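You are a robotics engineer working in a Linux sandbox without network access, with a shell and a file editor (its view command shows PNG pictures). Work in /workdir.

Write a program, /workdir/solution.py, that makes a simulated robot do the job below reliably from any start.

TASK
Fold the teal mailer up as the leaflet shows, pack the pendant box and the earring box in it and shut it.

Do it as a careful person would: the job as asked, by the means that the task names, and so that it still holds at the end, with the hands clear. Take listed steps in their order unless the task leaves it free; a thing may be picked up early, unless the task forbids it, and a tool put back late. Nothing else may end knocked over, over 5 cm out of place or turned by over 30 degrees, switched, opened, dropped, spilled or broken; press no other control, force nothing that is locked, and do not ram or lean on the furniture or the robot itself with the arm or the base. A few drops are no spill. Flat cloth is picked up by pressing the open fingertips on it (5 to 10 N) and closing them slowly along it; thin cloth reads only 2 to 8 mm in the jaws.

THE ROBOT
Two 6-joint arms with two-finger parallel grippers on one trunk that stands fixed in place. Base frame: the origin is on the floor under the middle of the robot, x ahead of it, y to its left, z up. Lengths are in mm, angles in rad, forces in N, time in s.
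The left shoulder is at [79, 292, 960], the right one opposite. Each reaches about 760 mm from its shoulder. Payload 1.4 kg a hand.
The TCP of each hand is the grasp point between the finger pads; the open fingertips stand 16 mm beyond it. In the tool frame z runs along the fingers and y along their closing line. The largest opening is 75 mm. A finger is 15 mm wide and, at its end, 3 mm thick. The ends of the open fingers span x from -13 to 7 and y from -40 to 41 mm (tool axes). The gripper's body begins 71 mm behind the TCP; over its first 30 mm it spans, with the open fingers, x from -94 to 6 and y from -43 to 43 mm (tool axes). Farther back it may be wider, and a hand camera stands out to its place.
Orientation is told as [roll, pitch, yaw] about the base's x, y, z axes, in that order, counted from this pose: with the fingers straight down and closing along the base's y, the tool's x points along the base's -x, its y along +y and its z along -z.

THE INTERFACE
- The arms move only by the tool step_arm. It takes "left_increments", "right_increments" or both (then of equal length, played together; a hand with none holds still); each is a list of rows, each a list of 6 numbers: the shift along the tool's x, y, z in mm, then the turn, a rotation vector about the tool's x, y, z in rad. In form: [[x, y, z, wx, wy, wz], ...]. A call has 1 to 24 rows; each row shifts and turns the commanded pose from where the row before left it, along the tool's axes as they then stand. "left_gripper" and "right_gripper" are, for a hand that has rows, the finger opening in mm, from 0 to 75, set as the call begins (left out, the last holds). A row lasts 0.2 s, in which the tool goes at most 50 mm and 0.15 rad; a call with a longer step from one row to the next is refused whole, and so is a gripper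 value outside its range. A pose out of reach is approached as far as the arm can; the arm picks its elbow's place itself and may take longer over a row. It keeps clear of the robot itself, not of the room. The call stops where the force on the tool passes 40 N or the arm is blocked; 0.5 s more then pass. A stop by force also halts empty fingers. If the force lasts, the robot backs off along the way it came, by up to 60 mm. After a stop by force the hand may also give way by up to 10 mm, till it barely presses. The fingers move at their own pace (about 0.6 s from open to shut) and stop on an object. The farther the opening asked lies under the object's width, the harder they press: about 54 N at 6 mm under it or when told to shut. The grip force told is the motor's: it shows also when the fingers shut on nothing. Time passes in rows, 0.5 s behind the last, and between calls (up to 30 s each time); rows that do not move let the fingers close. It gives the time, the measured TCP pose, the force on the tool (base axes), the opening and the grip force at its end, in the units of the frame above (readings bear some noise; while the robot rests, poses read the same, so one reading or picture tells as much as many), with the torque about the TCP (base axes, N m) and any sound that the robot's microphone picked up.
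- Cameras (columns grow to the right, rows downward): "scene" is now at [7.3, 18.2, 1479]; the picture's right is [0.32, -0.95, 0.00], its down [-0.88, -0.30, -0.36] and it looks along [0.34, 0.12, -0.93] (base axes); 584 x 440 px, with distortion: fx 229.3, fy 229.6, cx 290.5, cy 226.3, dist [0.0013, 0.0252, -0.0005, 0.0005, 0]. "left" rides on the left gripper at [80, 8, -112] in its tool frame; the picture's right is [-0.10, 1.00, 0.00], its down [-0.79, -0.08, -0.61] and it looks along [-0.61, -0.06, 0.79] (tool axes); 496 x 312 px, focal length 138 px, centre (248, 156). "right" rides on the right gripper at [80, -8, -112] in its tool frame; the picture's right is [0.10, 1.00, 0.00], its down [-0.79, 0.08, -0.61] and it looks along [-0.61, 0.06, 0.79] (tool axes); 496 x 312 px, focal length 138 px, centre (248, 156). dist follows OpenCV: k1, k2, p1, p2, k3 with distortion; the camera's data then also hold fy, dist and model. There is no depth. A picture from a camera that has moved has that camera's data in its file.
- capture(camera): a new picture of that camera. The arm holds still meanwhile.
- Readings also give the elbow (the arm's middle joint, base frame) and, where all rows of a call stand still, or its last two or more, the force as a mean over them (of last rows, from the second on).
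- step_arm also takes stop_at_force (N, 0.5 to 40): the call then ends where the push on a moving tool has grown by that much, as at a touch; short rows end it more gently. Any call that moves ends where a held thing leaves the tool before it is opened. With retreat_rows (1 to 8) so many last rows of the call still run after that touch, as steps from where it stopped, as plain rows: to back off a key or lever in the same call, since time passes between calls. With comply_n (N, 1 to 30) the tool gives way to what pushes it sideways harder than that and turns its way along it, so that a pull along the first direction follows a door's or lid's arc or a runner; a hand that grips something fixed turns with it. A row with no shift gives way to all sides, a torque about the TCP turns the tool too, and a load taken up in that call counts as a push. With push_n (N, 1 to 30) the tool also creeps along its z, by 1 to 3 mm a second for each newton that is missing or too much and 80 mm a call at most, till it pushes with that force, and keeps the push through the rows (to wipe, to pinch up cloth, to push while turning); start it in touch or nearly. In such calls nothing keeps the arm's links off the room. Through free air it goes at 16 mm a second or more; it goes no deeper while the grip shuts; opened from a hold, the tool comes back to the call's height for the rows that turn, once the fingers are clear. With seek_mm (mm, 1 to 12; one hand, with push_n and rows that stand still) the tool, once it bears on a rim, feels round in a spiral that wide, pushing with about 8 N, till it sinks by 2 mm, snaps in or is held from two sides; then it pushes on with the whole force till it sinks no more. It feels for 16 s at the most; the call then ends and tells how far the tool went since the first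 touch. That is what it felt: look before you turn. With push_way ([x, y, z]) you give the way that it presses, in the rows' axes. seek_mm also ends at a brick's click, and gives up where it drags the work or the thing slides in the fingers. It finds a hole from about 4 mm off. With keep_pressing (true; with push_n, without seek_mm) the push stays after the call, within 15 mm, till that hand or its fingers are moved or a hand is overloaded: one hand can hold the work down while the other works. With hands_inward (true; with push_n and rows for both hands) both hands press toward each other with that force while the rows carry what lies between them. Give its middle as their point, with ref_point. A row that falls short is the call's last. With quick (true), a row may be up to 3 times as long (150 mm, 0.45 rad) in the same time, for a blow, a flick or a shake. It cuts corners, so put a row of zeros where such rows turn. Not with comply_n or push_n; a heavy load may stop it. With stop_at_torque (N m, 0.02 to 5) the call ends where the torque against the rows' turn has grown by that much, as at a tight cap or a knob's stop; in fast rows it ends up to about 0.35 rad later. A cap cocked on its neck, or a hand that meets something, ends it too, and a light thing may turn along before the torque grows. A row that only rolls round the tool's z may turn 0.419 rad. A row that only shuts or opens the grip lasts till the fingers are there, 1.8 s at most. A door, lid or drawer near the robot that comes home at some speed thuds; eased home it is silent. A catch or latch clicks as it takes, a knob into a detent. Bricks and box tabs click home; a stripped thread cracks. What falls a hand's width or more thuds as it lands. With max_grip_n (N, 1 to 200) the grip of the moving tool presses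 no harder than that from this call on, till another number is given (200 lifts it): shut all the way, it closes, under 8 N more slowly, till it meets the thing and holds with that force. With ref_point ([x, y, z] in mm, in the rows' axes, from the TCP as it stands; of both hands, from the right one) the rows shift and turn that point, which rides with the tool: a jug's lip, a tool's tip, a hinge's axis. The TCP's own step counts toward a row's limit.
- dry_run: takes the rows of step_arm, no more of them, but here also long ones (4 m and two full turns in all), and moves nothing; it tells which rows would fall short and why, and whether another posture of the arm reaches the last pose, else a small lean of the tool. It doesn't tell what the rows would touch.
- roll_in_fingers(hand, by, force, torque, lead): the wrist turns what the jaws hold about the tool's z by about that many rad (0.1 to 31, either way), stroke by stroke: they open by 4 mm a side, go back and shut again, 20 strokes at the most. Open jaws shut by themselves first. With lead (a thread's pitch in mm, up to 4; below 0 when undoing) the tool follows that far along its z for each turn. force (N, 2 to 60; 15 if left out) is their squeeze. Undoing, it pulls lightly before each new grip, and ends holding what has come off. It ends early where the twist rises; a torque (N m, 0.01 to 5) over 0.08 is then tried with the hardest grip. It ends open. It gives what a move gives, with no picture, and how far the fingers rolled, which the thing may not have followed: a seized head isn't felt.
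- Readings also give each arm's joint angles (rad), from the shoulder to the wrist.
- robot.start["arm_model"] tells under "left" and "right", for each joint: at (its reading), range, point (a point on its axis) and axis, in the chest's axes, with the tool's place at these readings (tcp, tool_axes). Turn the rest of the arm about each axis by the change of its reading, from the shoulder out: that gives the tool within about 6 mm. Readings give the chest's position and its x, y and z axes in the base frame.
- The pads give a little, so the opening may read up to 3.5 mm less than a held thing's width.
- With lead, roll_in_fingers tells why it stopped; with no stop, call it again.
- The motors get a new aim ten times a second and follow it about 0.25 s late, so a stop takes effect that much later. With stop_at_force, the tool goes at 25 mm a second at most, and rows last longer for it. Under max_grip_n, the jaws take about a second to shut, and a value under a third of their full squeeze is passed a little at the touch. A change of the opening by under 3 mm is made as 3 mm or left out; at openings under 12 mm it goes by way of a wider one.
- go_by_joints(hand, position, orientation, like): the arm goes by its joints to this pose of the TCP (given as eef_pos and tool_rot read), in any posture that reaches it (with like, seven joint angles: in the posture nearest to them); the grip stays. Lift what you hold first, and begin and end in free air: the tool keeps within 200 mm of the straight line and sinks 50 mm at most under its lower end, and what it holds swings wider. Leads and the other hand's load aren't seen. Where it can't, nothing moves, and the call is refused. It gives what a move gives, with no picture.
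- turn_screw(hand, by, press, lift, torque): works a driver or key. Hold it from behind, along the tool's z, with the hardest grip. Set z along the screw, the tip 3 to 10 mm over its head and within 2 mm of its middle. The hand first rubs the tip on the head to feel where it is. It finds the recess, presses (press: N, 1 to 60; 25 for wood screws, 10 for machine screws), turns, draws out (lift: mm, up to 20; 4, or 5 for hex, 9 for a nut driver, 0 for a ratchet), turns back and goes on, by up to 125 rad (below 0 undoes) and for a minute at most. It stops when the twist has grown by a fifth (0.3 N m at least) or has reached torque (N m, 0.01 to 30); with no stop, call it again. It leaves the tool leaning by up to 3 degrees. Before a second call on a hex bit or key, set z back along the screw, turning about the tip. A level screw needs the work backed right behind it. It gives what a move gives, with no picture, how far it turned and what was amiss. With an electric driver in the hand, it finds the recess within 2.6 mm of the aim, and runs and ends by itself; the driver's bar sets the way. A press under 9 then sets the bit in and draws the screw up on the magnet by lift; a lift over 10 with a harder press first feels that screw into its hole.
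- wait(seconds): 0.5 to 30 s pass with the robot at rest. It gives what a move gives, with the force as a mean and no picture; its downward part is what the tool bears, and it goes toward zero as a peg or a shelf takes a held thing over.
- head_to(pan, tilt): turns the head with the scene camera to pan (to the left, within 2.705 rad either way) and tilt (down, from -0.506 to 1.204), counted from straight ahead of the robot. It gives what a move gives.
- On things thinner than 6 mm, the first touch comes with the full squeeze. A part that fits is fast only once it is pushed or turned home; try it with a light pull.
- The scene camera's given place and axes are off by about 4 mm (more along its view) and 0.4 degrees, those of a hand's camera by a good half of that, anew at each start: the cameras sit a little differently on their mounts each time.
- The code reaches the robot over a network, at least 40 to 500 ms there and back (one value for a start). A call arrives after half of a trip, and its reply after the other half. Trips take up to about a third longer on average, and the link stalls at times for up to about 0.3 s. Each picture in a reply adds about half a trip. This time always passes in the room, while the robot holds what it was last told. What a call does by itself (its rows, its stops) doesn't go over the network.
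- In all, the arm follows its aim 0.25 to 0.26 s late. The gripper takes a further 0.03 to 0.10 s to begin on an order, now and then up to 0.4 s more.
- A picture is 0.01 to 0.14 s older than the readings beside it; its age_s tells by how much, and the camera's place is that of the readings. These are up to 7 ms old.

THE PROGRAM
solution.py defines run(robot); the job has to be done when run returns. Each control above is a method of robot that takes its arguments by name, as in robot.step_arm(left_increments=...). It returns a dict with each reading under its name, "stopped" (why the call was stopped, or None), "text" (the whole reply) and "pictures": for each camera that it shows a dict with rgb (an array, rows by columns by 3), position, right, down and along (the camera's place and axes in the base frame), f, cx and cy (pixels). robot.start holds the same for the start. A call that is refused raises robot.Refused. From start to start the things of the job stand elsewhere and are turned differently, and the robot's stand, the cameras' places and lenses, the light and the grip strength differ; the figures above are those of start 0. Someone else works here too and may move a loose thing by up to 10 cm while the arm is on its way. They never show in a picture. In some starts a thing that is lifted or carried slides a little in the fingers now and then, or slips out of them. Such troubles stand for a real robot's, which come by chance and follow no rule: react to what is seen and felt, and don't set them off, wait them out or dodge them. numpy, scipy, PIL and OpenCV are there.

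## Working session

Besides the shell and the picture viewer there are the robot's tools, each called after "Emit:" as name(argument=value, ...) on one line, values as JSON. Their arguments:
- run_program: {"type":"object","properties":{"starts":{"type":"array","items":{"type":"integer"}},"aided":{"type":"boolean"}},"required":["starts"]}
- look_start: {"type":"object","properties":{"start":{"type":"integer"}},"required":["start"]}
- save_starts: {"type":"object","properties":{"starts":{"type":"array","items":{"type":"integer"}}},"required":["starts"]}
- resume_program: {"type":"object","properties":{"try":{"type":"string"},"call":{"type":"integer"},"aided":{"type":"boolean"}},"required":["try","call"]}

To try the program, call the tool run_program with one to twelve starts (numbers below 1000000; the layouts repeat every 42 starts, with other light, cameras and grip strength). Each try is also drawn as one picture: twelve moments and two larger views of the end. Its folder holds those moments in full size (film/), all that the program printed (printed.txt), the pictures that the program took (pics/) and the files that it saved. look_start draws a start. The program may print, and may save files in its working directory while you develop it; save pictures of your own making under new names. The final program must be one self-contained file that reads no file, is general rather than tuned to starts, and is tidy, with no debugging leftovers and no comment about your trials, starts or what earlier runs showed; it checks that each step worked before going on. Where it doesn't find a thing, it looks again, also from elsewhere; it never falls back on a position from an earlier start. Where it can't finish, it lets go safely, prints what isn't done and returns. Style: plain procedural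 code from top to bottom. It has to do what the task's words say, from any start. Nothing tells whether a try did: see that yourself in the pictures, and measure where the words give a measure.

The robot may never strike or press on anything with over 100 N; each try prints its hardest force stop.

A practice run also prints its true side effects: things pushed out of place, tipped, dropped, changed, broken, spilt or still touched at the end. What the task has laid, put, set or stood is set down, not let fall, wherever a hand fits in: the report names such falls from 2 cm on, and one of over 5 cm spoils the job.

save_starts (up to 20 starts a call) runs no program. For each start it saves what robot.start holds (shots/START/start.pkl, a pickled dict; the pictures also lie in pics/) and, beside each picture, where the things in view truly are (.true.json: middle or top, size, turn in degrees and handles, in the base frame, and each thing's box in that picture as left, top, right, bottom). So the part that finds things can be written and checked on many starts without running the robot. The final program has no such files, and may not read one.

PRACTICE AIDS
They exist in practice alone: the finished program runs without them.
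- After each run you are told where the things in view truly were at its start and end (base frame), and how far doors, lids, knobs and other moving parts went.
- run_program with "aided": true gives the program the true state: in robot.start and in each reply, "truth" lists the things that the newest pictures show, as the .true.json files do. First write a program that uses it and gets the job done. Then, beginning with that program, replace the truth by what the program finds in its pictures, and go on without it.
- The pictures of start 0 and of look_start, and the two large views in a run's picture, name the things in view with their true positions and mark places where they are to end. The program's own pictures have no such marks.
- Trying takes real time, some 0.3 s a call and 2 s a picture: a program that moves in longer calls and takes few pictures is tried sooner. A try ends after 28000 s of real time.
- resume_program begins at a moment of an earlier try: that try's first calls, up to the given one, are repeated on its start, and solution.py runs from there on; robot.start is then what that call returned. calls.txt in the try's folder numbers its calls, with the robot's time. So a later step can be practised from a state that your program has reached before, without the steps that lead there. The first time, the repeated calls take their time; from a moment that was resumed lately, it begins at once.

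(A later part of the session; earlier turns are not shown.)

```bash
cd /workdir && cat ops.py | sed -n 1,470p
```

```text
from things import *


# ---------------------------------------------------------------- holding and sliding the card

FINGERTIP = np.array([(x, y, 0) for x in (-6, 6) for y in (-2.6, 2.6)])
ELASTIC = 14.5  # degrees that a crease bends before it takes a set
SIDE_WALLS = family('left outer wall') + family('right outer wall') + [name for name in NAMES if 'ear' in name]
STRIP = {'left': ((-150, -30), (-106, 30)), 'right': ((106, -30), (150, 30))}
CLAMP, PROP, ANYWHERE = ((-90, -55), (90, -48)), ((-90, 52), (90, 70)), ((-150, -105), (150, 205))
PIN, FORK_OPEN = 44, 32  # the openings of fingers that pin the card, and that slip over its edge
SET = 0.625  # the share of a further bend that stays


def short(n): return ''.join(w[0] for w in n.split())


def look(*loose, by=HANDS, otherwise=None):
    estimate(pictures((*by, 'scene')), loose, otherwise)
    report(loose)


def look_again(hand):
    """With a hand about to touch the card: correct the estimate, and make sure that the card is still where it was."""
    before = S['x'][:3].copy()
    look(by=[hand])
    if np.linalg.norm((S['x'][:3] - before) * [1, 1, 2]) > 25:
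        raise Trouble('the mailer has been moved')


def lead(R, direction):
    """How far the fingertips stand out from their middle in this direction."""
    return (FINGERTIP @ np.swapaxes(R[..., :3, :3], -1, -2) * np.asarray(direction)[..., None, :]).sum(-1).max(-1)


def set_after(bent):
    """Where a crease comes to rest after it was bent so far."""
    return SET * (bent - ELASTIC)


def pause(seconds):
    drive({hand: S['aim'][hand] for hand in HANDS}, rest=int(5 * seconds))


def home(hand):
    return pose(stance(-35 * SIDE[hand]), [300, 320 * SIDE[hand], 970])


def let_go(hand):
    """Take a holding hand off the card."""
    if S['hold'].pop(hand, None) is not None:
        clamped = S['opening'][hand] == 0
        move(hand, S['goal'][hand][0], speed=20, grip=24 if clamped else None, max_grip_n=200)
        move(hand, shift(0, 0, 14) @ S['goal'][hand][0] @ shift(0, 0, -35 if clamped else -20), speed=25)


def park(hand):
    let_go(hand)
    if np.linalg.norm((S['goal'][hand][0] - home(hand))[:3, 3]) > 5:
        travel(hand, home(hand))


def approach(hand, path, opening):
    """Bring a hand to the start of a path; the other goes home if it is idle and stands in the way."""
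    let_go(hand)
    if other(hand) not in S['hold'] and arm_gap(hand, joints_for(hand, path), S['q'][other(hand)]).min() < 30:
        park(other(hand))
    travel(hand, path[0], opening)


def overlook(hand, point, away=130, unlike=()):
    """Point the open hand at a place, in a stance unlike those given."""
    R = stances(2500, 50)
    paths = pose(R, point - away * R[:, :3, 2])[:, None]
    cost = sum((3 * np.exp(np.trace(T[:3, :3].T @ R[:, :3, :3], axis1=1, axis2=2) - 2) for T in unlike), 2 * R[:, 2, 2])
    approach(hand, paths[rate(hand, paths, 75, None, cost, S['q'][other(hand)], ()).argmax()], 75)
    return where(hand)


def lying():
    """The panels that lie flat on the table."""
    return [name for name, frame in zip(NAMES, panels(shape({'tilt': 0}))) if frame[2, 2] > 0.996 and frame[2, 3] < TABLE + 8]


def rolled(side):
    return side in S['latched']


def pin_paths(contacts, shapes):
    """The half open fingers come down to these poses in the mailer's frame and stay there through these shapes."""
    contact = mailer(shapes) @ contacts[:, None]
    return np.concatenate([shift(0, 0, 14) @ contact[:, :1] @ shift(0, 0, -15), contact], 1)


def plan_pin(hand, spots, shapes, beside=None, apart=None, loads=None):
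    """The best way to pin the card within spots (low, high), clear of these shapes and of the other arm's joints meanwhile.
    loads are places and forces in the mailer's frame that are not to turn it."""
    shapes, flat = np.vstack([shape(), shapes]), lying()
    beside = None if beside is None else np.vstack([beside[:1], beside[:1], beside])

    def contacts(figures):
        R = stance(figures[:, 0], figures[:, 0], figures[:, 1])
        return pose(R, np.c_[figures[:, 2:], 2 * CARD + lead(R, [0, 0, -1])])

    def judge(figures):
        paths, spot = pin_paths(contacts(figures), shapes), np.c_[figures[:, 2:], 0 * figures[:, 0]]
        tips = apply(contacts(figures), [[0, -PIN / 2, 0], [0, PIN / 2, 0]])
        inside = np.max([depth_in(name, apply(inv(FLAT[INDEX[name]]), tips)) for name in flat], 0).min(1)
        cost = 0.05 * np.abs(figures[:, 1]) + 0.15 * np.maximum(np.abs(figures[:, 1]) - 30, 0) + np.maximum(11 - inside, 0)
        cost += np.maximum(20 + PIN / 2 - inland(paths[..., :3, 3]).min(1), 0)
        if apart is None:
            cost += 0.03 * np.abs(figures[:, 2:] - np.mean(spots, 0)).sum(1)
        else:
            cost += 0.15 * np.maximum(200 - np.linalg.norm(figures[:, 2:] - apart, axis=1), 0)
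        if loads is not None:
            cost += 0.03 * np.maximum(np.abs(np.cross(loads[0] - spot[:, None], loads[1])[..., 2]).max(1) - 240, 0)
        return rate(hand, paths, PIN, np.vstack([shape(), shapes]), cost, beside, flat)

    figures, mark = search([-220, -50, *spots[0]], [220, 50, *spots[1]], judge, 800, 6)
    return mark, contacts(figures[None])[0]


def bed(hand, contact, force):
    """Press both fingertips down at this pose. Gives the pose at the height and slant at which they truly bear."""
    for asked in (min(force, 9), force, force):
        move(hand, contact, [0, 0, -asked], speed=6)
        felt = where(hand)
        slant = unit(np.cross(contact[:3, 1], [0, 0, 1])) * (felt[2, 1] - contact[2, 1])
        contact = pose(twist([0, 0, 0, *slant]) @ contact, apply(contact, [0, 0, (inv(contact) @ felt)[2, 3] - 0.04 * asked]))
    return contact


def pin(hand, place, force):
    """Pin the card with two fingertips at this pose in its frame."""
    approach(hand, pin_paths(place[None], shape()[None])[0], PIN)
    look_again(hand)
    contact = mailer() @ place
    settle(hand, shift(0, 0, 6) @ contact, tries=1)
    move(hand, contact, speed=6)
    felt = bed(hand, contact, force)
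    move(hand, felt, [0, 0, -force], speed=6)
    excess = S['reply'][hand + '_force'][2] - 26
    if excess > 1:
        move(hand, felt, [0, 0, min(excess, 8) - force], speed=6)
    debug('pin', hand, described(where(hand)), S['reply'][hand + '_force'], 'dz %.1f roll %.1f' % (felt[2, 3] - contact[2, 3], 57 * (felt[2, 1] - contact[2, 1])))
    S['hold'][hand] = place
    S['x'][19:22] = 0


def plan_clamp(hand, shapes, beside=None):
    """The best way to take the front wall between the fingers, clear of these shapes and of the other arm's joints meanwhile."""
    shapes = np.vstack([shape(), shape(), shapes])
    beside = None if beside is None else np.vstack([beside[:1], beside[:1], beside])

    def contacts(figures):
        way, slant, along = figures.T
        local = shift(63, along) @ turn(2, slant) @ shift(-30) @ turn(1, -90) @ turn(2, 90 * np.sign(way))
        return inv(mailer()) @ panel('front wall') @ local

    def judge(figures):
        paths = mailer(shapes) @ contacts(figures)[:, None]
        paths[:, 0] = paths[:, 0] @ shift(0, 0, -48)
        cost = 0.03 * np.abs(figures[:, 1]) + 0.3 * np.maximum(26 - np.abs(figures[:, 2]), 0) + 0.02 * (65 + SIDE[hand] * figures[:, 2])
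        return rate(hand, paths, 24, shapes, cost, beside, ['front wall'])

    figures, mark = search([-1, -45, -65], [1, 45, 65], judge, 200, 4)
    return mark, contacts(figures[None])[0]


def clamp(hand, place):
    """Hold the tray by its front wall."""
    approach(hand, np.array([mailer() @ place @ shift(0, 0, -48), mailer() @ place]), 24)
    look_again(hand)
    contact = mailer() @ place
    settle(hand, contact @ shift(0, 0, -40))
    move(hand, contact, speed=10)
    move(hand, contact, grip=0, max_grip_n=40, rest=5)
    S['hold'][hand] = place
    debug('clamp', hand, described(where(hand)), S['reply'][hand + '_force'], S['reply'][hand + '_width'], S['reply'][hand + '_grasp_force'])
    if not 0.8 < S['reply'][hand + '_width'] < 6:
        raise Trouble('the %s hand missed the front wall' % hand)


def plan_prop(hand, shapes, beside=None):
    """The best way to set the shut fingers behind the back wall, clear of these shapes and of the other arm's joints meanwhile."""
    job = dict(panel='back wall', bends={'tilt': np.zeros(2)})
    shapes = np.vstack([shape(), shapes])
    beside = None if beside is None else np.vstack([beside[:1], beside])

    def contacts(figures):
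        return push_paths(job, np.c_[figures[:, :3], np.zeros((len(figures), 7)), figures[:, 3:]])

    def judge(figures):
        paths, flank = contacts(figures)
        cost = 0.6 * np.maximum(flank.max(1) - 2, 0) + 0.1 * np.abs(figures[:, 3]) + 0.1 * (102 - figures[:, 4])
        return rate(hand, paths[:, np.minimum(np.arange(len(shapes)), 1)], 0, shapes, cost, beside, ['back wall'])

    figures, mark = search([-180, -180, 0, -55, 75], [180, 180, 80, 55, 102], judge, 1500, 8)
    return mark, inv(mailer()) @ contacts(figures[None])[0][0, 1]


def prop(hand, place):
    """Keep the tray from sliding backward."""
    approach(hand, np.array([mailer() @ shift(0, 14) @ place, mailer() @ place]), 0)
    look_again(hand)
    settle(hand, mailer() @ shift(0, 8) @ place)
    move(hand, mailer() @ shift(0, -2) @ place, speed=5)
    S['hold'][hand] = place
    debug('prop', hand, described(where(hand)))


HOLDS = {CLAMP: (plan_clamp, clamp), PROP: (plan_prop, prop)}


def still_holds(hand, places, shapes):
    """Whether this hand already holds the mailer in one of these places, clear of these shapes."""
    if hand not in S['hold']:
        return False
    spot, q = S['hold'][hand][:2, 3], joints_for(hand, mailer(shapes) @ S['hold'][hand])
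    there = any((np.abs(np.clip(spot, *spots) - spot) < 8).all() for spots in places)
    return there and room(hand, q, S['opening'][hand], shapes, NAMES) > 2


def toward(target, count=5, start=None):
    x = np.linspace(S['x'][:3] if start is None else start, target, count, axis=-2)
    return shape({'x': x[..., 0], 'y': x[..., 1], 'yaw': x[..., 2]})


def way_to(target):
    """A place to pass on the way to target (x, y, yaw), such that the card keeps off other things."""
    def judge(vias):
        runs = np.concatenate([toward(vias), toward(target, start=vias)], 1)
        gone = np.cumsum(np.linalg.norm(np.diff(runs[..., :3], axis=1) * [1, 1, 3], axis=2), 1)
        rooms = card_room(runs)
        wanted = np.minimum(rooms[:, :1] + 0.25 * gone, rooms[:, -1:] + 0.25 * (gone[:, -1:] - gone))
        return np.minimum((rooms[:, 1:] - np.minimum(wanted, 35)).min(1), 0) - 0.05 * gone[:, -1]

    ends = np.array([S['x'][:3], target])
    return search(ends.min(0) - [70, 70, 15], ends.max(0) + [70, 70, 15], judge, 200, 4, ends.mean(0))[0]


def resting(hand):
    """The pose aimed at, moved sideways to where the hand has come to rest."""
    return pose(S['goal'][hand][0], [*where(hand)[:2, 3], S['goal'][hand][0][2, 3]])


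def haul(run):
    """Draw the tray through these shapes by its front wall. Tells whether a hand could."""
    mark, place, hand = max(((*plan_clamp(hand, run), hand) for hand in HANDS), key=lambda plan: plan[0])
    debug('haul', hand, mark)
    if mark > -12:
        park(other(hand))
        clamp(hand, place)
        move(hand, mailer(run[1:]) @ place, speed=10)
        S['x'][:3] = run[-1, :3]
        look('x', 'y', 'yaw', 'front wall')
    return mark > -12


def plan_slide(run, hand):
    """A place for each hand to pin the card while it is slid through these shapes; this hand has the first choice."""
    first, place = plan_pin(hand, ANYWHERE, run, apart=(70 * SIDE[hand], 40))
    second, beside = plan_pin(other(hand), ANYWHERE, run, joints_for(hand, pin_paths(place[None], run)[0, 1:]), place[:2, 3])
    return min(first, second), {hand: place, other(hand): beside}


def slide(target, weight=9):
    """Slide the card to another place (x, y, yaw) under both hands. Tells whether they could get at it."""
    via = way_to(target)
    run = np.vstack([toward(via, 3), toward(target, 3, via)[1:]])
    mark, places = (-99, None) if S['latched'] else plan_slide(run, 'right')
    debug('slide', target, via, mark)
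    if mark < 2 and angle('front wall') > 68 and haul(run):
        return True
    for hand in ('left', 'right', 'left'):
        if mark < 2 and not S['latched']:
            mark, places = max((mark, places), plan_slide(run, hand), key=lambda plan: plan[0])
    if mark < -12:
        return False
    let_go('left')
    for hand in ('right', 'left'):
        pin(hand, places[hand], weight)
    for place in (via, target, target, target):
        run = toward(place, 7)
        tracks = {hand: mailer(run) @ inv(mailer()) @ resting(hand) for hand in HANDS}
        q = {hand: joints_for(hand, tracks[hand]) for hand in HANDS}
        spare = np.min([arm_gap('left', q['left'], q['right']) - 8, *[np.minimum(q[hand] - LOW, HIGH - q[hand]).min(1) - 2 for hand in HANDS]], 0)
        count = np.cumprod(spare >= min(spare[0], 0)).sum()
        if count < 2:
            break
        pulls = {hand: 0.4 * weight * unit(np.gradient(tracks[hand][:count, :3, 3], axis=0)) - [0, 0, weight] for hand in HANDS}
        drive({hand: aim_along(hand, tracks[hand][:count], pulls[hand]) for hand in HANDS}, speed=14)
        S['x'][:3] = run[count - 1, :3]
        look('x', 'y', 'yaw')
        if np.linalg.norm((S['x'][:3] - target) * [1, 1, 3]) < 15:
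            break
    for hand in HANDS:
        move(hand, resting(hand), [0, 0, -weight], speed=8)
    for hand in HANDS:
        let_go(hand)
    return True


# ---------------------------------------------------------------- lifting a flat flap

# For each flap that is lifted by a lever: how far out its edge lies, and the stretches of that edge where it may be gripped.
EDGES = {'front wall': (62.5, [(-74, -26), (26, 74)]), 'left lid wing': (54, [(-11, -4)]),
         'left inner wall': (67.7, [(-36, -27), (27, 36)]), 'right inner wall': (67.7, [(-36, -27), (27, 36)])}


def raised(name):
    """The angle of a flap; a wall top and its inner wall count as one."""
    return angle(name) + (angle(name.replace('inner wall', 'wall top')) if 'inner' in name else 0)


def lever_paths(name, figures):
    """The open hand comes down astride a flap and rolls over its inner fingertip. Gives the paths and the flap's angles."""
    length, stretches = EDGES[name]
    hinged = name.replace('inner wall', 'wall top')
    F, first, span = panel(hinged, shape({hinged: 0, 'tilt': 0})), max(raised(name), 0), min(length + 13, 74)
    along, way, pitch, late, to = figures.T
    along, way = np.interp(along, np.sort(np.r_[0:len(stretches), 1:len(stretches) + 1]), np.ravel(stretches)), np.sign(way)
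    bent = np.radians(np.linspace(first, to, 7, axis=1))
    x, z = length * np.cos(bent) + CARD * np.sin(bent) + span - length, length * np.sin(bent) - CARD * np.cos(bent) - CARD
    deep = z[:, :1] + 2 * CARD
    width = np.sqrt(x * x + z * z - deep * deep)
    roll = np.degrees(np.arctan2(z, x) - np.arctan2(deep, width))
    pitch = pitch[:, None] + (late - pitch)[:, None] * np.linspace(0, 1, 7) ** 2
    inner = F @ shift(length - span, along[:, None], CARD + 6 * np.abs(np.sin(np.radians(pitch))))
    arc = inner @ turn(1, -roll) @ shift(width / 2) @ turn(0, pitch) @ stance(90 * way)[:, None]
    outer = shift(0, -way * span / 2, 0)
    touch = arc[:, 0] @ outer @ turn(0, -4 * way) @ inv(outer)
    landing = shift(*(7 * F[:3, 0])) @ touch
    return np.concatenate([np.stack([shift(0, 0, 25) @ landing, landing, touch], 1), arc], 1), outer[:, :3, 3], np.degrees(bent)


def plan_lever(hand, name):
    first = max(raised(name), 0)
    most = 50 if first < 6 else 60

    def judge(figures):
        paths, outer, bent = lever_paths(name, figures)
        along, way, pitch, late, to = figures.T
        cost = 0.3 * np.abs(pitch) + 0.1 * np.abs(late) + 0.3 * (most - to) + np.abs(along % 1 - 0.5)
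        cost += np.maximum(14 - inland((paths[:, 1] @ shift(*outer.T))[:, :3, 3]), 0)
        shapes = shape({name: bent[np.argmax(to), [0, 0, 0, *range(7)]] - first + angle(name), 'tilt': 0})
        return rate(hand, paths, 2 * abs(outer[0, 1]) + 1, shapes, cost)

    figures, mark = search((0, -1, -6, -30, min(first + 30, 50)), (len(EDGES[name][1]), 1, 6, 30, most), judge, 300, 5)
    return mark, hand, figures


def lever(name, hand, figures, weight=22):
    """Lift a flat flap with one hand: one fingertip pins the card down inside the crease,
    the other grips the flap's edge, and the hand rolls over the first."""
    path, outer, bent = (part[0] for part in lever_paths(name, figures[None]))
    span, down = 2 * abs(outer[1]), np.array([0, 0, -weight])
    approach(hand, path, span + 1)
    look_again(hand)
    path, outer, bent = (part[0] for part in lever_paths(name, figures[None]))
    above, landing, touch, arc = *path[:3], path[3:]
    inward = unit((touch - landing)[:3, 3])
    settle(hand, shift(0, 0, 7) @ landing)
    move(hand, shift(0, 0, -5) @ landing, speed=4)
    level = shift(0, 0, apply(where(hand) - landing, outer)[2] + 0.6)
    move(hand, [level @ landing, shift(*(3 * inward)) @ level @ touch], speed=4)
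    off = (where(hand) - level @ touch)[:3, 3]
    felt = bed(hand, shift(*off[:2]) @ level @ arc[0], weight)
    slant = 57 * (felt[2, 1] - arc[0][2, 1]) * np.sign(outer[1])
    risen = apply(felt - level @ landing, outer)[2]
    arc = felt @ inv(arc[0]) @ arc
    for grip in EDGES[name][0] - 7 * ('inner' in name) + np.array([3.5, 0.4, -2.7]):
        move(hand, arc[0], bearing(arc[0], -0.7 * outer, down), grip=grip, max_grip_n=20, speed=3)
        if S['reply'][hand + '_grasp_force'] > 7:
            break
    widths = [S['reply'][hand + '_width'], S['reply'][hand + '_grasp_force']]
    loads = np.array([bearing(T, -outer, share * down + inward) for T, share in zip(arc, (1, 1, 1, 1, 0.9, 0.75, 0.6))])
    for part in (slice(1, 4), slice(4, 7)):
        move(hand, arc[part], loads[part], speed=6)
        widths += [S['reply'][hand + '_width'], S['reply'][hand + '_grasp_force']]
    debug('lever', hand, short(name), 'to%d level %.1f slant %.1f risen %.1f' % (bent[-1], level[2, 3], slant, risen), off @ mailer()[:3, :3], np.array(widths))
    move(hand, shift(0, 0, 5) @ arc[-1], grip=span + 1, max_grip_n=200, speed=12)
    move(hand, shift(0, 0, 20) @ arc[-1] @ shift(0, 0, -25), speed=20)
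    rest = max(set_after(bent[-1] - 4), bent[0])
    S['x'][SLOT[name]] += rest - bent[0]
    look(name, by=[hand])


# ---------------------------------------------------------------- bending creases by pushing
# A job tells the panel to push, the spots on the flat blank where to push it and where to pin the mailer meanwhile,
# the run of the creases' angles (the first is the one to be set) and the force that they take.

def spun(R, vectors):
    """Stances turned about the room's axes by rotation vectors in degrees."""
    turns = Rotation.from_rotvec(np.radians(vectors).reshape(-1, 3)).as_matrix().reshape(vectors.shape[:-1] + (3, 3))
    return pose(turns @ R[..., :3, :3], np.zeros(3))


def faces(job):
    """The frames of a job's panel through its shapes, with z the way that it is pushed."""
    return panel(job['panel'], shape(job['bends'])) @ turn(0, 180 * job.get('backward', 0))


def push_paths(job, figures):
    """Paths that lead the shut fingers against a panel's face through the job's shapes, from a place clear of it.
    Also gives how much nearer than their tips the fingers come to the panel farther back."""
    name, f, frames = job['panel'], figures[:, None], faces(job)
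    t = np.linspace(0, 1, len(frames))[:, None]
    spin = np.degrees(Rotation.from_matrix(frames[1:, :3, :3] @ np.swapaxes(frames[:-1, :3, :3], 1, 2)).as_rotvec())
    spin = np.cumsum(np.vstack([np.zeros(3), spin]), 0)
    R = spun(stance(f[..., 0], f[..., 1], f[..., 2]), f[..., 3:4] * spin + f[..., 4:7] * t + f[..., 7:10] * 4 * t * (1 - t))
    spots = f[..., 10:12] + np.minimum(job.get('soon', 1) * t, 1) * job.get('inward', (0, 0))
    spots = apply(inv(FLAT[INDEX[name]]), np.concatenate([spots, 0 * spots[..., :1]], -1))
    local = inv(frames) @ pose(R, (frames @ shift(spots[..., 0], spots[..., 1]))[..., :3, 3])
    balls = hand_balls(0)[:42]
    centres = apply(local, balls[:, :3])
    outside = np.maximum(-depth_in(name, centres), 0) * (np.arange(len(balls)) >= 6) * (not job.get('wide'))
    depth = np.where(outside < balls[:, 3], centres[..., 2] + CARD + np.sqrt(np.maximum(balls[:, 3] ** 2 - outside ** 2, 0)), 0)
    paths = frames @ shift(0, 0, -depth.max(-1)) @ local
    entry = mailer()[:3, :3] @ job['entry'] if 'entry' in job else -12 * frames[0, :3, 2]
    paths = np.concatenate([shift(*entry) @ paths[:, :1], paths], 1)
    sunk = np.maximum(TABLE + 1 - 3 * paths[..., 2, 2] + lead(paths, [0, 0, -1]) - paths[..., 2, 3], 0)
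    paths[..., 2, 3] += sunk
    return paths, np.maximum((depth - 0.1 * balls[:, 2]).max(-1) - depth[..., :6].max(-1), sunk[:, 1:])


def push_forces(job):
    """The forces along a push: against the panel, and along it toward its crease."""
    frames = faces(job)
    step = np.arange(len(frames))[:, None]
    normal, inward = (np.reshape(job.get(key, 0), (-1, 1)) for key in ('force', 'snug'))
    return normal * frames[:, :3, 2] * (step > 0) - inward * frames[:, :3, 0]


def plan_push(hand, job, beside=None, seed=None):
    """The best way for the shut fingers to do a job: its mark, its figures and its path through the job's shapes."""
    shapes = np.vstack([shape({'tilt': 0}), shape(job['bends'])])
    low, high = np.sort(job['spots'], 0)

    def judge(figures):
        paths, flank = push_paths(job, figures)
        cost = 0.6 * np.maximum(flank.max(1) - job.get('flank', 6), 0) + 0.01 * np.abs(figures[:, 4:10]).sum(1)
        cost += 0.03 * np.abs(figures[:, 10:] - (low + high) / 2).sum(1)
        if 'leaning' in job:  # fingers that lean the other way slide off the sloping wall
            cost += 20 * np.maximum(0.4 + paths[:, -1, :3, 2] @ mailer()[:3, :3] @ job['leaning'], 0)
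        if 'under' in job:
            back = -paths[:, 1, :3, 2] @ mailer()[:3, :3]
            cost += 0.6 * np.maximum(np.degrees(np.arctan2(back[:, 2], back[:, :2] @ unit(job['entry'][:2]))) - job['under'], 0)
            cost += 2 * np.maximum(lead(paths[:, 1], [0, 0, 1]) - 3.2, 0)
        return rate(hand, paths, 0, shapes, cost, beside, job.get('touching', family(job['panel'])))

    figures, mark = search([-270, -270, 0, 0, *[-40] * 3, *[-20] * 3, *low], [180, 180, 88, 1, *[40] * 3, *[20] * 3, *high], judge, 2500, 12, seed)
    return mark, figures, push_paths(job, figures[None])[0][0, 1:]


def stamp(hand, start, end, normal, most, deep):
    """Press from start to end and then straight down with up to most N, step by step, till the hand bears enough or has sunk deep past end."""
    forces = np.linspace(0, most, most // 6 + 2)[1:]
    for T, force in zip([*between(start, end, 4), *[end] * len(forces)], np.r_[np.zeros(4), forces]):
        move(hand, T, [0, 0, -force], speed=6, rest=1)
        sunk = (where(hand) - end)[:3, 3] @ normal
        debug('   stamp', force, sunk, described(where(hand)), S['reply'][hand + '_force'])
        if np.linalg.norm(S['reply'][hand + '_force']) > (30 if force else 27) or force and sunk > deep:
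            break


def press(hand, make_job, figures):
    """Lead a panel through the job's shapes with the shut fingers. Gives the job, the path and the panel's normals."""
    path = push_paths(make_job(), figures[None])[0][0]
    approach(hand, np.vstack([shift(0, 0, max(TABLE + 15 - path[0, 2, 3], 0)) @ path[:1], path]), 0)
```

```bash
cd /workdir && cat ops.py | sed -n 470,880p
```

```text
    approach(hand, np.vstack([shift(0, 0, max(TABLE + 15 - path[0, 2, 3], 0)) @ path[:1], path]), 0)
    look_again(hand)
    job = make_job()
    entry, *path = push_paths(job, figures[None])[0][0]
    path, normals, forces = np.array(path), faces(job)[:, :3, 2], push_forces(job)
    debug('push', hand, described(path[0]), described(path[(len(path) - 1) // 2]), described(path[-1]))
    settle(hand, shift(0, 0, 3) @ entry)
    move(hand, [entry, path[0]], speed=7)
    entered = described(where(hand))
    held, weight = S['goal'][other(hand)]
    for half, steps in enumerate(np.array_split(np.arange(len(path) - ('stamp' in job)), 2)):
        braced = weight[:3] - forces[steps] * [0.8, 0.8, 0] * (other(hand) in S['hold'])
        drive({hand: aim_along(hand, path[steps], forces[steps]), other(hand): aim_along(other(hand), [held] * len(steps), braced)},
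              speed=job.get('speed', 10))
        entered += described(where(hand))
        if half == 0 and np.linalg.norm((where(hand) - path[steps[-1]])[:3, 3]) > 20:
            move(hand, [*path[steps[::-1]], entry], speed=10)
            raise Trouble('the %s does not give way' % job['panel'])
    if 'stamp' in job:
        stamp(hand, *path[-2:], normals[-1], *job['stamp'])
    debug('   got', entered, S['reply'][hand + '_force'])
    peek(hand, next(iter(job['bends'])))
    return job, path, normals, (held, weight)


def push(hand, make_job, figures):
    """Overbend a crease, and let it come back to rest."""
    job, path, normals, holding = press(hand, make_job, figures)
    crease, bent = next(iter(job['bends'].items()))
    rest = max(set_after(min(bent[-1], 156)), angle(crease))
    pause(1)
    steps = np.arange(len(bent) - 2, max(np.searchsorted(bent, rest - 4) - 2, -1), -1)
    easing = np.max(job['force']) * normals[steps] * np.maximum(bent[steps, None] - rest, 0) / (bent[-1] - rest)
    drive({hand: aim_along(hand, path[steps], easing), other(hand): aim_along(other(hand), *holding)}, speed=10)
    move(hand, shift(*(-6 * normals[steps[-1]])) @ path[steps[-1]] @ shift(0, 0, -15), speed=20)
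    S['x'][SLOT[crease]] = rest
    look(crease, *[name for name in family(crease)[1:] if 'ear' in name])


def stroke(hand, make_job, figures):
    """Push a panel to where it stays by itself."""
    job, path, normals, holding = press(hand, make_job, figures)
    clear = shift(*(-12 * normals[-1])) @ path[-1]
    drive({hand: aim_along(hand, clear), other(hand): aim_along(other(hand), *holding)}, speed=4)
    move(hand, clear @ shift(0, 0, -30), speed=15)
    S['x'][:22] = shape(job['bends'])[-1]
    look(job['panel'], otherwise=job.get('otherwise'))


def fork_paths(job, figures):
    """Paths on which the nearly shut fingers slip over a panel's edge, turn with it and come off again.
    Also gives how deep the panel sits between them."""
    frames = panel(job['panel'], shape(job['bends']))
    way, first, last, out, along = figures.T[:, :, None]
    slant = first + (last - first) * np.linspace(0, 1, len(frames))
    local = shift(out, along) @ turn(2, slant) @ turn(1, -90) @ turn(2, 90 * np.sign(way))
    lines = BORDER[INDEX[job['panel']]]
    depth = (-(local[..., :2, 3] @ lines[:, :2].T + lines[:, 2]) / np.maximum(-local[..., :2, 2] @ lines[:, :2].T, 0.01)).min(-1)
    paths = frames @ local
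    clear = paths @ shift(0, 0, -depth - 16)
    return np.concatenate([clear[:, :1], paths, clear[:, -1:]], 1), depth


def plan_fork(hand, job, beside=None, seed=None):
    shapes = shape(job['bends'])

    def judge(figures):
        paths, depth = fork_paths(job, figures)
        cost = 0.6 * np.maximum(np.abs(depth - 29).max(1) - 3, 0) + 0.03 * np.abs(figures[:, 1] - figures[:, 2]) + 0.01 * np.abs(figures[:, 1])
        marks = rate(hand, paths[:, 1:-1], 3, shapes, cost, beside, [job['panel']])
        good = marks > -999
        ends = rate(hand, paths[good][:, [0, 1, -2, -1]], FORK_OPEN, shapes[[0, 0, -1, -1]], cost[good], beside, [job['panel']], False)
        marks[good] = np.minimum(marks[good], ends)
        return marks

    figures, mark = search([-1, -110, -110, 20, -job['width']], [1, 110, 110, 36, job['width']], judge, 4000, 9, seed)
    return mark, figures, fork_paths(job, figures[None])[0][0, 1:-1]


def fork(hand, make_job, figures):
    """Bend a crease with its panel held lightly between the fingers."""
    approach(hand, fork_paths(make_job(), figures[None])[0][0], FORK_OPEN)
    look_again(hand)
    job = make_job()
    entry, *path, out = fork_paths(job, figures[None])[0][0]
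    debug('fork', hand, figures, described(path[0]), described(path[-1]))
    settle(hand, entry)
    move(hand, path[0], speed=10)
    move(hand, path[0], grip=0, max_grip_n=12, rest=5)
    if S['reply'][hand + '_width'] < 0.8:
        raise Trouble('the %s hand missed the %s' % (hand, job['panel']))
    move(hand, path[1:-2], speed=10, rest=5)
    debug('   got', described(where(hand)), described(path[-3]), S['reply'][hand + '_force'], S['reply'][hand + '_width'], S['reply'][hand + '_grasp_force'])
    peek(hand, job['panel'])
    move(hand, path[-2:], speed=10)
    move(hand, path[-1], grip=FORK_OPEN, max_grip_n=200)
    move(hand, out, speed=12)
    S['x'][:22] = shape(job['bends'])[-1]
    look(*[name for name in job['bends'] if name != 'tilt'])


def plan_fold(hand, job, attempts=3):
    """Work for this hand and a hold by the other that keep clear of each other: by how much they beat a fair mark, the hold, the work."""
    def holding(path):
        beside = None if path is None else joints_for(hand, path)
        if not job['pins']:
            return 99, None
        if job['pins'][0] in HOLDS:
            return HOLDS[job['pins'][0]][0](other(hand), shape(job['bends']), beside)
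        loads = ((inv(mailer()) @ path)[:, :3, 3], push_forces(job) @ mailer()[:3, :3]) if 'force' in job else None
        return max((plan_pin(other(hand), spots, shape(job['bends']), beside, loads=loads) for spots in job['pins']), key=lambda plan: plan[0])

    plan, fair, found = job.get('how', PUSH)[0], job.get('fair', 2), []
    for attempt in range(attempts):
        hold_first = job['pins'] == [CLAMP] and attempt == 0
        mark, figures, path = (99, None, None) if hold_first else plan(hand, job)
        held, place = holding(path)
        if not hold_first:
            found.append((min(mark, held) - fair, place, figures))
        if hold_first or held < min(mark, 5):
            mark, figures, path = plan(hand, job, joints_for(other(hand), mailer() @ place), figures)
            held, place = holding(path)
            found.append((min(mark, held) - fair, place, figures))
        debug('plan', hand, job['panel'], 'work %.0f pin %.0f' % (mark, held))
        if max(mark for mark, *_ in found) > 0:
            break
    return max(found, key=lambda plan: plan[0])


def ease(hand, job):
    free = card_room(shape(job['bends'])).min()
    return free if free < 0 else plan_fold(hand, job, 1)[0]


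def fold(hand, make_job, leeway):
    """One hand pins the mailer, the other does the job. Tells whether they could, with so much less than a fair mark."""
    helper, job, mark = other(hand), make_job(), -99
    plan, act = job.get('how', PUSH)
    fair = job.get('fair', 2)
    if card_room(shape(job['bends'])).min() < -leeway:
        return False
    if still_holds(helper, job['pins'], shape(job['bends'])):
        mark, figures, _ = plan(hand, job, S['q'][helper])
        debug('plan', hand, job['panel'], 'work %.0f, same pin' % mark)
    if mark < fair + 2:
        mark, place, figures = plan_fold(hand, job)
        if mark < -leeway:
            return False
        let_go(hand)
        if not job['pins']:
            park(helper)
        elif job['pins'][0] in HOLDS:
            HOLDS[job['pins'][0]][1](helper, place)
        else:
            pin(helper, place, 21)
        figures = plan(hand, make_job(), S['q'][helper], figures)[1]
    act(hand, make_job, figures)
    return True


PUSH, STROKE, FORK = (plan_push, push), (plan_push, stroke), (plan_fork, fork)


def run_to(crease, most, least=-70, count=8, early=0):
    return {crease: np.linspace(max(angle(crease) - early, least), most, count), 'tilt': np.zeros(count)}


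def overbend(wall, most, *run):
    """The run of a wall that is bent far over; the side walls, which lie flat, turn its ears back meanwhile."""
    bends = run_to(wall, most, *run)
    back = np.interp(bends[wall], [134, 146, 160], [0, -22, -73])
    return bends | {ear: np.minimum(angle(ear), back) for ear in family(wall) if 'ear' in ear}


def riding(name, count=8):
    """The angles of a flap that rides on the fingers while they scoop under it."""
    return {name: np.linspace(max(angle(name), 42), max(angle(name), 30), count)}


def scoop_job(most=96):
    return dict(panel='lid', bends=run_to('back wall', most, 4) | riding('left lid wing'), spots=[(-98, 162), (-92, 176)], force=1.3,
                inward=(20, 0), soon=3.5, entry=(-52, 0, 0), under=33, pins=[((-20, -30), (74, 30))])


def back_job(most=159):
    return dict(panel='lid', bends=overbend('back wall', most), spots=[(-62, 120), (30, 128)], inward=(0, -26), wide=True, force=1.6,
                touching=['lid', 'back wall'], fair=-6, stamp=(33, 0), pins=[STRIP['right']], leaning=(0, 1, 0))


def front_job(most=158):
    job = dict(panel='front wall', force=2.2, touching=['front wall'], fair=-3, stamp=(23, 6), pins=[((-60, 0), (60, 24))], leaning=(0, -1, 0))
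    if angle('front wall') > 45:
        return job | dict(bends=overbend('front wall', most, 0, 10), spots=[(24, -102), (60, -98)], entry=(0, -12, -4))
    return job | dict(bends=overbend('front wall', most, 8, 10, 4), spots=[(24, -109), (60, -109)], inward=(0, 7), soon=2.5, flank=10,
                      entry=(0, -17, 6), under=60, snug=1.3 * (np.arange(10) < 3))


def upright_job(wall, side, most=93):
    job = dict(panel=wall, bends=run_to(wall, most, count=4), force=0.7, fair=-2, pins=[STRIP[other(side)]])
    if 'back' in wall:
        return job | dict(spots=[(-75, 90), (75, 136)], wide=True)
    return job | dict(spots=[(-75, -100), (75, -90)])


def across(side):
    """Where to hold the mailer for work on this side."""
    return [CLAMP if rolled(other(side)) else ((35 * SIDE[side] - 35, -30), (35 * SIDE[side] + 35, 25))]


def wing_job(side, most=160):
    x, wing = -SIDE[side], side + ' lid wing'
    return dict(panel=wing, bends=run_to(wing, most) | {'lid': angle('lid') + np.array([0, 5, 6, 4, 1, -3, -6, -8])},
                spots=[(114 * x, 148), (117 * x, 156)], inward=(3 * x, 6), force=1.9, flank=2, pins=[CLAMP])


def there_and_back(crease, most, rest):
    return {crease: np.r_[np.linspace(angle(crease), most, 5), (most + rest) / 2, rest], 'tilt': np.zeros(7)}


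def flatten_job(side, most=-29):
    """The wing may be pushed only once a side holds the back wall; before, it is turned between the fingers."""
    x, wing = -SIDE[side], side + ' lid wing'
    bends = there_and_back(wing, most, -6)
    if not rolled(other(side)):
        return dict(how=FORK, panel=wing, bends=bends, width=25, pins=[STRIP[other(side)]] + across(side))
    return dict(how=STROKE, panel=wing, bends=bends | {'lid': angle('lid') - np.array([0, 3, 6, 8, 9, 5, 0])}, backward=True, wide=True,
                spots=[(114 * x, 158), (120 * x, 172)], force=1.4, flank=2, fair=-4, pins=across(side))


def tuck_job(most=108, lean=-20):
    """The lid is leaned back meanwhile, which brings the whole turn within the wrist's range."""
    lid = np.interp(np.arange(7), [0, 4, 6], [angle('lid'), lean, -5])
    return dict(how=FORK, panel='tuck flap', bends=there_and_back('tuck flap', most, 56) | {'lid': lid}, width=58, pins=[CLAMP])


def ear_job(name, most=153):
    x, y = -SIDE[name.split()[0]], 1 if 'back' in name else -1
    near, far = (116, 121) if 'back' in name else (120, 126)
    return dict(panel=name, bends=run_to(name, most, count=9), spots=[(near * x, 67 * y), (far * x, 72 * y)], force=np.linspace(0.2, 1.3, 9), flank=1,
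                pins=across(name.split()[0]))


def side_job(side):
    x, outer, most = -SIDE[side], side + ' outer wall', 91
    job = dict(panel=outer, force=2.0, pins=across(side))
    if angle(outer) > 30:
        return job | dict(bends=run_to(outer, most), spots=[(136 * x, -25), (144 * x, 25)])
    return job | dict(bends=run_to(outer, most, 5) | riding(side + ' inner wall'), spots=[(172 * x, -25), (177 * x, 25)], inward=(-32 * x, 0), entry=(62 * x, 0, 0), under=35)


# ---------------------------------------------------------------- rolling a side wall

# Step by step: the opening, the angles of outer wall, wall top and inner wall, and where the fingertip is on the inner wall.
BITE = np.array([[60, 0, 0, 0, 29, 16], [60, 0, 0, 0, 29, 5], [60, 75, 6, 26, 27, 5], [58, 90, 19, 38, 28, 4], [54, 90, 45, 42, 34, 3],
                 [53, 90, 70, 42, 43, 3], [48, 90, 94, 42, 51, 2], [37, 90, 96, 54, 52, 2], [26, 90, 92, 72, 53, 2], [10.5, 90, 82, 98, 52, 2]])
LATCHED, UNLATCHED = (90, 81, 99), (51, 45, 63)

# To seat the tab: how far the hand rolls inward as it presses down, and how hard it grips meanwhile.
SEATING = [(7, 15), (-3, 8), (10, 22), (-4, 7), (13, 30), (-4, 6), (15, 38), (0, 6), (9, 12)]


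def bite_paths(job, figures):
    """The open fingers lay the inner wall over with one tip and come down astride the outer wall.
    Where the inner wall hangs over already, the other tip has to raise the outer wall. Also gives the openings."""
    x, shapes = -SIDE[job['panel'].split()[0]], shape(job['bends'])
    way, ahead, y, swing, roll = figures.T[:, :, None]
    early = np.array([1, 1, 1, 1, 0.6, 0.3, 0, 0, 0, 0])
    R = mailer() @ turn(1, x * roll * early) @ turn(2, swing * early) @ turn(0, ahead) @ stance(90 * np.sign(way))
    tips = (panel(job['panel'], shapes) @ shift(BITE[:, 4], x * y, -BITE[:, 5]))[..., :3, 3]
    outward, wall = -R[..., :3, 1] * np.sign(way)[..., None] * x, panel(job['panel'].replace('inner', 'outer'), shapes)
    span = (((wall[:, :3, 3] - tips) * wall[:, :3, 2]).sum(-1) - CARD) / (outward * wall[:, :3, 2]).sum(-1)
    openings = np.clip(span + np.r_[12, 4, np.zeros(8)] + 999 * (raised(job['panel']) < 70), BITE[-1, 0], BITE[:, 0])
    return pose(R, tips + outward * openings[..., None] / 2), openings


def plan_bite(hand, job, beside=None, seed=None):
    shapes = shape(job['bends'])

    def judge(figures):
        paths, openings = bite_paths(job, figures)
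        cost = 0.1 * np.abs(figures[:, 1:] - [10, 0, 0, 38]).sum(1)
        return np.min([rate(hand, paths[:, part], openings[:, part[1]].mean(), shapes[part], cost, beside, SIDE_WALLS) for part in ([0, 2, 3], [4, 5], [6, 7, 8])], 0)

    figures, mark = search([-1, -30, -22, -20, 25], [1, 45, 22, 20, 50], judge, 300, 7, seed)
    return mark, figures, bite_paths(job, figures[None])[0][0]


def bite(hand, make_job, figures):
    """Roll a side wall over the ears, till its tab sits in the slot."""
    (path,), (openings,) = bite_paths(make_job(), figures[None])
    approach(hand, path, openings[0])
    look_again(hand)
    job = make_job()
    (path,), (openings,) = bite_paths(job, figures[None])
    names = list(job['bends'])
    debug('bite', hand, figures, openings)
    settle(hand, path[0])
    forces = faces(job)[:, :3, :3] @ [0.7, 0, 1.6] * np.array([0, 0, 0.5, 1, 1, 0.6, 0, 0, 0, 0])[:, None]
    for T, opening, force in zip(path[1:-1], openings[1:-1], forces[1:-1]):
        move(hand, T, force, speed=8, grip=None if abs(opening - S['opening'][hand]) < 1 else opening, max_grip_n=15)
        if T is path[3] or np.allclose(T, path[3]): peek(hand, names[2])
    peek(hand, names[2])
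    S['clicked'], S['x'][:22] = False, shape(dict(zip(names, UNLATCHED)))
    if S['opening'][other(hand)] == PIN:
        move(other(hand), S['goal'][other(hand)][0], [0, 0, -12], speed=6)
    for force in (22, 45):
        move(hand, path[-1], grip=0, max_grip_n=force, speed=3, rest=8)
        debug('squeezed', S['reply'][hand + '_width'], S['reply'][hand + '_grasp_force'], described(where(hand)), S['reply'][hand + '_force'])
        peek(hand, names[2])
        if S['reply'][hand + '_width'] < 10.5:
            break
    held = pose(path[-1], where(hand)[:3, 3])
    for roll, grip in SEATING:
        held[2, 3] = np.clip(where(hand)[2, 3] + 2, TABLE + 11, held[2, 3])
        move(hand, pose(mailer() @ turn(1, roll * SIDE[hand]) @ inv(mailer()) @ held, held[:3, 3]), [0, 0, -17], grip=0, max_grip_n=grip, speed=3, rest=3)
        debug('seating', roll, grip, S['reply'][hand + '_width'], S['reply'][hand + '_grasp_force'], described(where(hand)), S['reply'][hand + '_force'])
        peek(hand, names[2])
        if S['clicked']:
            break
    move(hand, held, speed=6)
    move(hand, held, grip=34, max_grip_n=200)
    move(hand, held @ shift(0, 0, -75), speed=12)
    S['x'][:22] = shape(dict(zip(names + ['front wall', 'back wall'], (*LATCHED, 89, 89))))
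    if not S['clicked']:
        look(otherwise=dict(zip(names, UNLATCHED)))
    if angle(names[0]) > 80 and raised(names[2]) > 165:
        S['latched'].add(hand)
        look()


def bite_job(side):
    bends = {name: np.maximum(BITE[:, 1 + k], min(angle(name), 90)) for k, name in enumerate(family(side + ' outer wall'))}
    return dict(how=(plan_bite, bite), panel=side + ' inner wall', bends=bends, fair=-15,
                pins=[CLAMP if rolled(other(side)) else STRIP[other(side)]])


# ---------------------------------------------------------------- shutting the lid

# Step by step: the angles of lid and tuck flap, then how far along and how far off the flap and the lid the two fingertips are.
SHUT = np.array([[0, 55, 42, 14, 125, 24], [0, 55, 42, 2, 115, 20], [14, 66, 42, 0, 100, 14], [21, 85, 42, 0, 84, 7], [24, 103, 41, 0, 72, 0],
                 [36, 116, 38, 0, 72, 0], [50, 122, 36, 0, 72, 0], [65, 116, 33, 0, 72, 0], [74, 106, 20, 9, 70, 0], [82, 98, 9, 13, 68, 0],
                 [91, 90, -4, 14, 66, 0]])
SPRUNG = {'lid': 45, 'tuck flap': 55}


def shut_paths(job, figures):
    """The open fingers come down astride the crease of the tuck flap: one bends the flap in, the other presses the lid.
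    Also gives the openings."""
    way, pitch, late, x, roll, swing = figures.T[:, :, None]
    early = np.clip((7 - np.arange(len(SHUT))) / 3, 0, 1)
    front, rear = ((inv(mailer()) @ panel(name, shape(job['bends'])) @ shift(SHUT[:, k], 0, -CARD - SHUT[:, k + 1]))[:, :3, 3]
                   for k, name in ((2, 'tuck flap'), (4, 'lid')))
    opening = np.linalg.norm(rear - front, axis=1)
    roll = np.degrees(np.arcsin((rear - front)[:, 2] / opening)) + roll * np.clip((4 - np.arange(len(SHUT))) / 2, 0, 1)
    R = turn(2, swing * early) @ turn(0, roll) @ turn(1, late + (pitch - late) * early) @ stance(90 + 90 * np.sign(way))
    middle = front + R[..., :3, 1] * -np.sign(way)[..., None] * opening[:, None] / 2 + x[..., None] * [1, 0, 0]
    middle[..., 2] += 6 * np.abs(R[..., 2, 0])
    return mailer() @ pose(R, middle), opening


def plan_shut(hand, job, beside=None, seed=None):
    shapes = shape(job['bends'])

    def judge(figures):
        (paths, opening), cost = shut_paths(job, figures), 0.05 * np.abs(figures[:, 1:] - [0, 0, 0, 10, 0]).sum(1)
        cost += 1.1 * np.maximum(np.abs(figures[:, 1]) - 30, 0)  # fingers that slant far slip off the flap
        return np.min([rate(hand, paths[:, part], opening[part[0]], shapes[part], cost, beside, ['lid', 'tuck flap', 'front wall'])
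                       for part in ([0, 1, 2, 3], [4, 5, 6, 7], [8, 9, 10])], 0)

    figures, mark = search([-1, -50, -50, -30, 0, -12], [1, 50, 50, 30, 36, 12], judge, 500, 7, seed)
    return mark, figures, shut_paths(job, figures[None])[0][0]


def shut(hand, make_job, figures):
    """Lead the tuck flap in behind the front wall and press the lid home."""
    approach(hand, shut_paths(make_job(), figures[None])[0][0], 58)
    look_again(hand)
    job = make_job()
    (path,), openings = shut_paths(job, figures[None])
    debug('shut', hand, figures)
    settle(hand, path[0])
    along = -panel('lid', shape(job['bends']))[:, :3, 0]
    for T, row, opening, way, bend, press in zip(path[1:], SHUT[1:], openings[1:], along[1:], [0, 0.4, 1.1, 1.8, 2.2, 2.3, 1.9, 0, 0, 0], [0, 0, 0, 0, 1, 1.5, 2, 4, 4.5, 8]):
        force = bend * way - [0, 0, press]
        drive({hand: aim_along(hand, T, force), other(hand): aim_along(other(hand), S['goal'][other(hand)][0], force * [-0.7, -0.7, 0])}, speed=6, **{hand + '_gripper': float(opening)})
        S['opening'][hand] = opening
        debug('shutting', row[:2], S['reply'][hand + '_width'], described(where(hand)), described(T))
        peek(hand, 'tuck flap')
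        if np.linalg.norm((where(hand) - T)[:3, 3]) > 26:
            raise Trouble('the lid does not follow the hand')
    pause(2)
    move(hand, shift(0, 0, 30) @ path[-1], speed=8)
    S['x'][:22] = shape({'lid': 90, 'tuck flap': 90})
    look(otherwise=SPRUNG)


def shut_job():
    bends = {name: np.r_[np.maximum(SHUT[:7, k], angle(name)), SHUT[7:, k]] for k, name in enumerate(('lid', 'tuck flap'))}
    for name in bends:
        bends[name][:2] = angle(name)
    return dict(how=(plan_shut, shut), panel='tuck flap', bends=bends, pins=[PROP])


def home_job():
    lid = np.linspace(min(angle('lid'), 85), 91, 4)
    bends = {'lid': lid, 'tuck flap': np.interp(lid, [55, 70, 91], [107, 103, 89]), 'tilt': 0 * lid}
    return dict(how=STROKE, panel='lid', bends=bends, spots=[(-25, 190), (25, 200)], force=1.5, flank=0, speed=5, stamp=(8, 9), pins=[], otherwise=SPRUNG)
```

```bash
cd /workdir && cat tmp/fk.py; cat tmp/t10.py; cat tmp/t1.py; ls runs/085* | head -30
```

```text
import sys,os,pickle,time
sys.path.insert(0,'/workdir')
src=open('/workdir/fake.py').read().split("f.G={}")[0]
run,call,code=sys.argv[1:4]; sys.argv=[0,str(int(run.split('start')[1])%42)]
exec(src)
f.G={};exec(compile(open(os.environ.get('SOL','/workdir/solution.py')).read(),'solution.py','exec'),f.G);G=f.G;S=G['S']
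S.update(pickle.load(open(f'/workdir/runs/{run}/state_{call}.pkl','rb')),robot=f,log=[],true={},calls=0)
f.T={h:G['forward'](h,S['sent'][h]) for h in G['HANDS']}; f.w=dict(S['opening']); G['note'](f.reply())
t=time.time(); exec(code,G); print('ok',code,round(time.time()-t))
from t1 import *
import re
def stages(d): return [(int(l.split()[2]),' '.join(l.split()[3:])) for l in open(d+'/out.txt') if ' == ' in l]
def mk(hand,job):
    m,place,fig=plan_fold(hand,job,2); return '%.0f'%m, fig
for d in sorted(glob.glob('/workdir/runs/084_start*'))[int(sys.argv[1])::2]:
    r=d.split('/')[-1]; st=stages(d); o=[]
    if len(st)<20: continue
    def at(name,k=0): ld(r,[n for n,s in st if name in s][k]); S['hold']={}
    try:
        at('front wall',-1); seta(fw=20); m,f=mk('right',front_job()); o.append('f1 %s %s'%(m,described(push_paths(front_job(),f[None])[0][0,-1]).split()[-1]))
        at('back wall'); m,f=mk('left',scoop_job()); o.append('scoop '+m)
        seta(bw=45); m,f=mk('left',back_job()); o.append('back %s %s'%(m,described(push_paths(back_job(),f[None])[0][0,-1]).split()[-1]))
        at('left back ear'); o.append('lbe '+mk('left',ear_job('left back ear'))[0])
        at('roll the left'); o.append('side '+mk('left',side_job('left'))[0])
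        seta(low=45); o.append('bite '+mk('left',bite_job('left'))[0])
        at('roll the right'); o.append('rside '+mk('right',side_job('right'))[0])
        seta(rlw=29); o.append('flat '+mk('right',flatten_job('right'))[0])
        seta(row=45,rlw=0); o.append('rbite '+mk('right',bite_job('right'))[0])
        at('left lid wing',-1); o.append('wing '+mk('left',wing_job('left'))[0])
    except IndexError: pass
    print(r[9:],*o,sep=' | ',flush=True)
import sys; sys.path.insert(0,'/workdir')
from off import *
import time
def ld(run,name): S.update(pickle.load(open(f'/workdir/runs/{run}/state_{name}.pkl','rb'))); S['reply']={'clock':0,'text':''}
def pf(tag,hand,job):
    t=time.time(); ops.debug=lambda *a: out.append(a[-1]); out=[]
    m,place,fig=plan_fold(hand,job,2)
    print(tag,S['x'][:3].round(),'%.0f'%m,out,described(mailer()@place) if place is not None else '','%.0fs'%(time.time()-t),flush=True); return place,fig
if __name__=='__main__':
  for place in ((420,45,-78),(393,74,-86),(425,41,-87),(410,40,-68),(440,20,-75)):
    ld('083_start47',595); S['x'][:3]=place; pf('side',  'right',side_job('right'))
    ld('083_start47',628); S['x'][:3]=place; pf('bite',  'right',bite_job('right'))
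    ld('083_start47',522); S['x'][:3]=place; seta(bw=72,fw=76); pf('upb','left',upright_job('back wall','left')); pf('upf','left',upright_job('front wall','left'))
runs/085_start126:
calls.txt
film
film.png
log.pkl
out.txt
pics
printed.txt
solution.py
state_0.pkl
state_107.pkl
state_123.pkl
state_143.pkl
state_161.pkl
state_178.pkl
state_194.pkl
state_257.pkl
state_283.pkl
state_29.pkl
state_319.pkl
state_336.pkl
state_374.pkl
state_401.pkl
state_430.pkl
state_459.pkl
state_475.pkl
state_508.pkl
state_585.pkl
state_630.pkl
state_668.pkl
```

```bash
cd /workdir/tmp && export OMP_NUM_THREADS=1 OPENBLAS_NUM_THREADS=1 && sed -i 's/084_start/085_start/' t10.py && sed -i "s/at('left back ear'); o.append('lbe '+mk('left',ear_job('left back ear'))\[0\])/at('left back ear'); o.append('lbe '+mk('left',ear_job('left back ear'))[0]); at('right back ear'); o.append('rbe '+mk('right',ear_job('right back ear'))[0])/" t10.py && sed -i "s/at('left lid wing',-1); o.append('wing '+mk('left',wing_job('left'))\[0\])/at('right lid wing',-1); o.append('rwing '+mk('right',wing_job('right'))[0]); at('shut the lid'); m,f=mk('right',shut_job()); o.append('shut %s p%d'%(m,f[1]))/" t10.py && (timeout 150 python3 t10.py 0 > a0.txt 2>&1 & timeout 150 python3 t10.py 1 > a1.txt 2>&1; wait); cat a0.txt a1.txt
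```

```text
126 | f1 -12 l37>-58) | scoop 2 | back 2 l36>117) | lbe 9 | rbe -9 | side 9 | bite 12 | rside 6 | flat 18 | rbite 9 | rwing -6 | shut -2 p36
127 | f1 7 l48>-84) | scoop 0 | back 9 l47>151) | lbe 6 | rbe -18 | side 8 | bite 12
```

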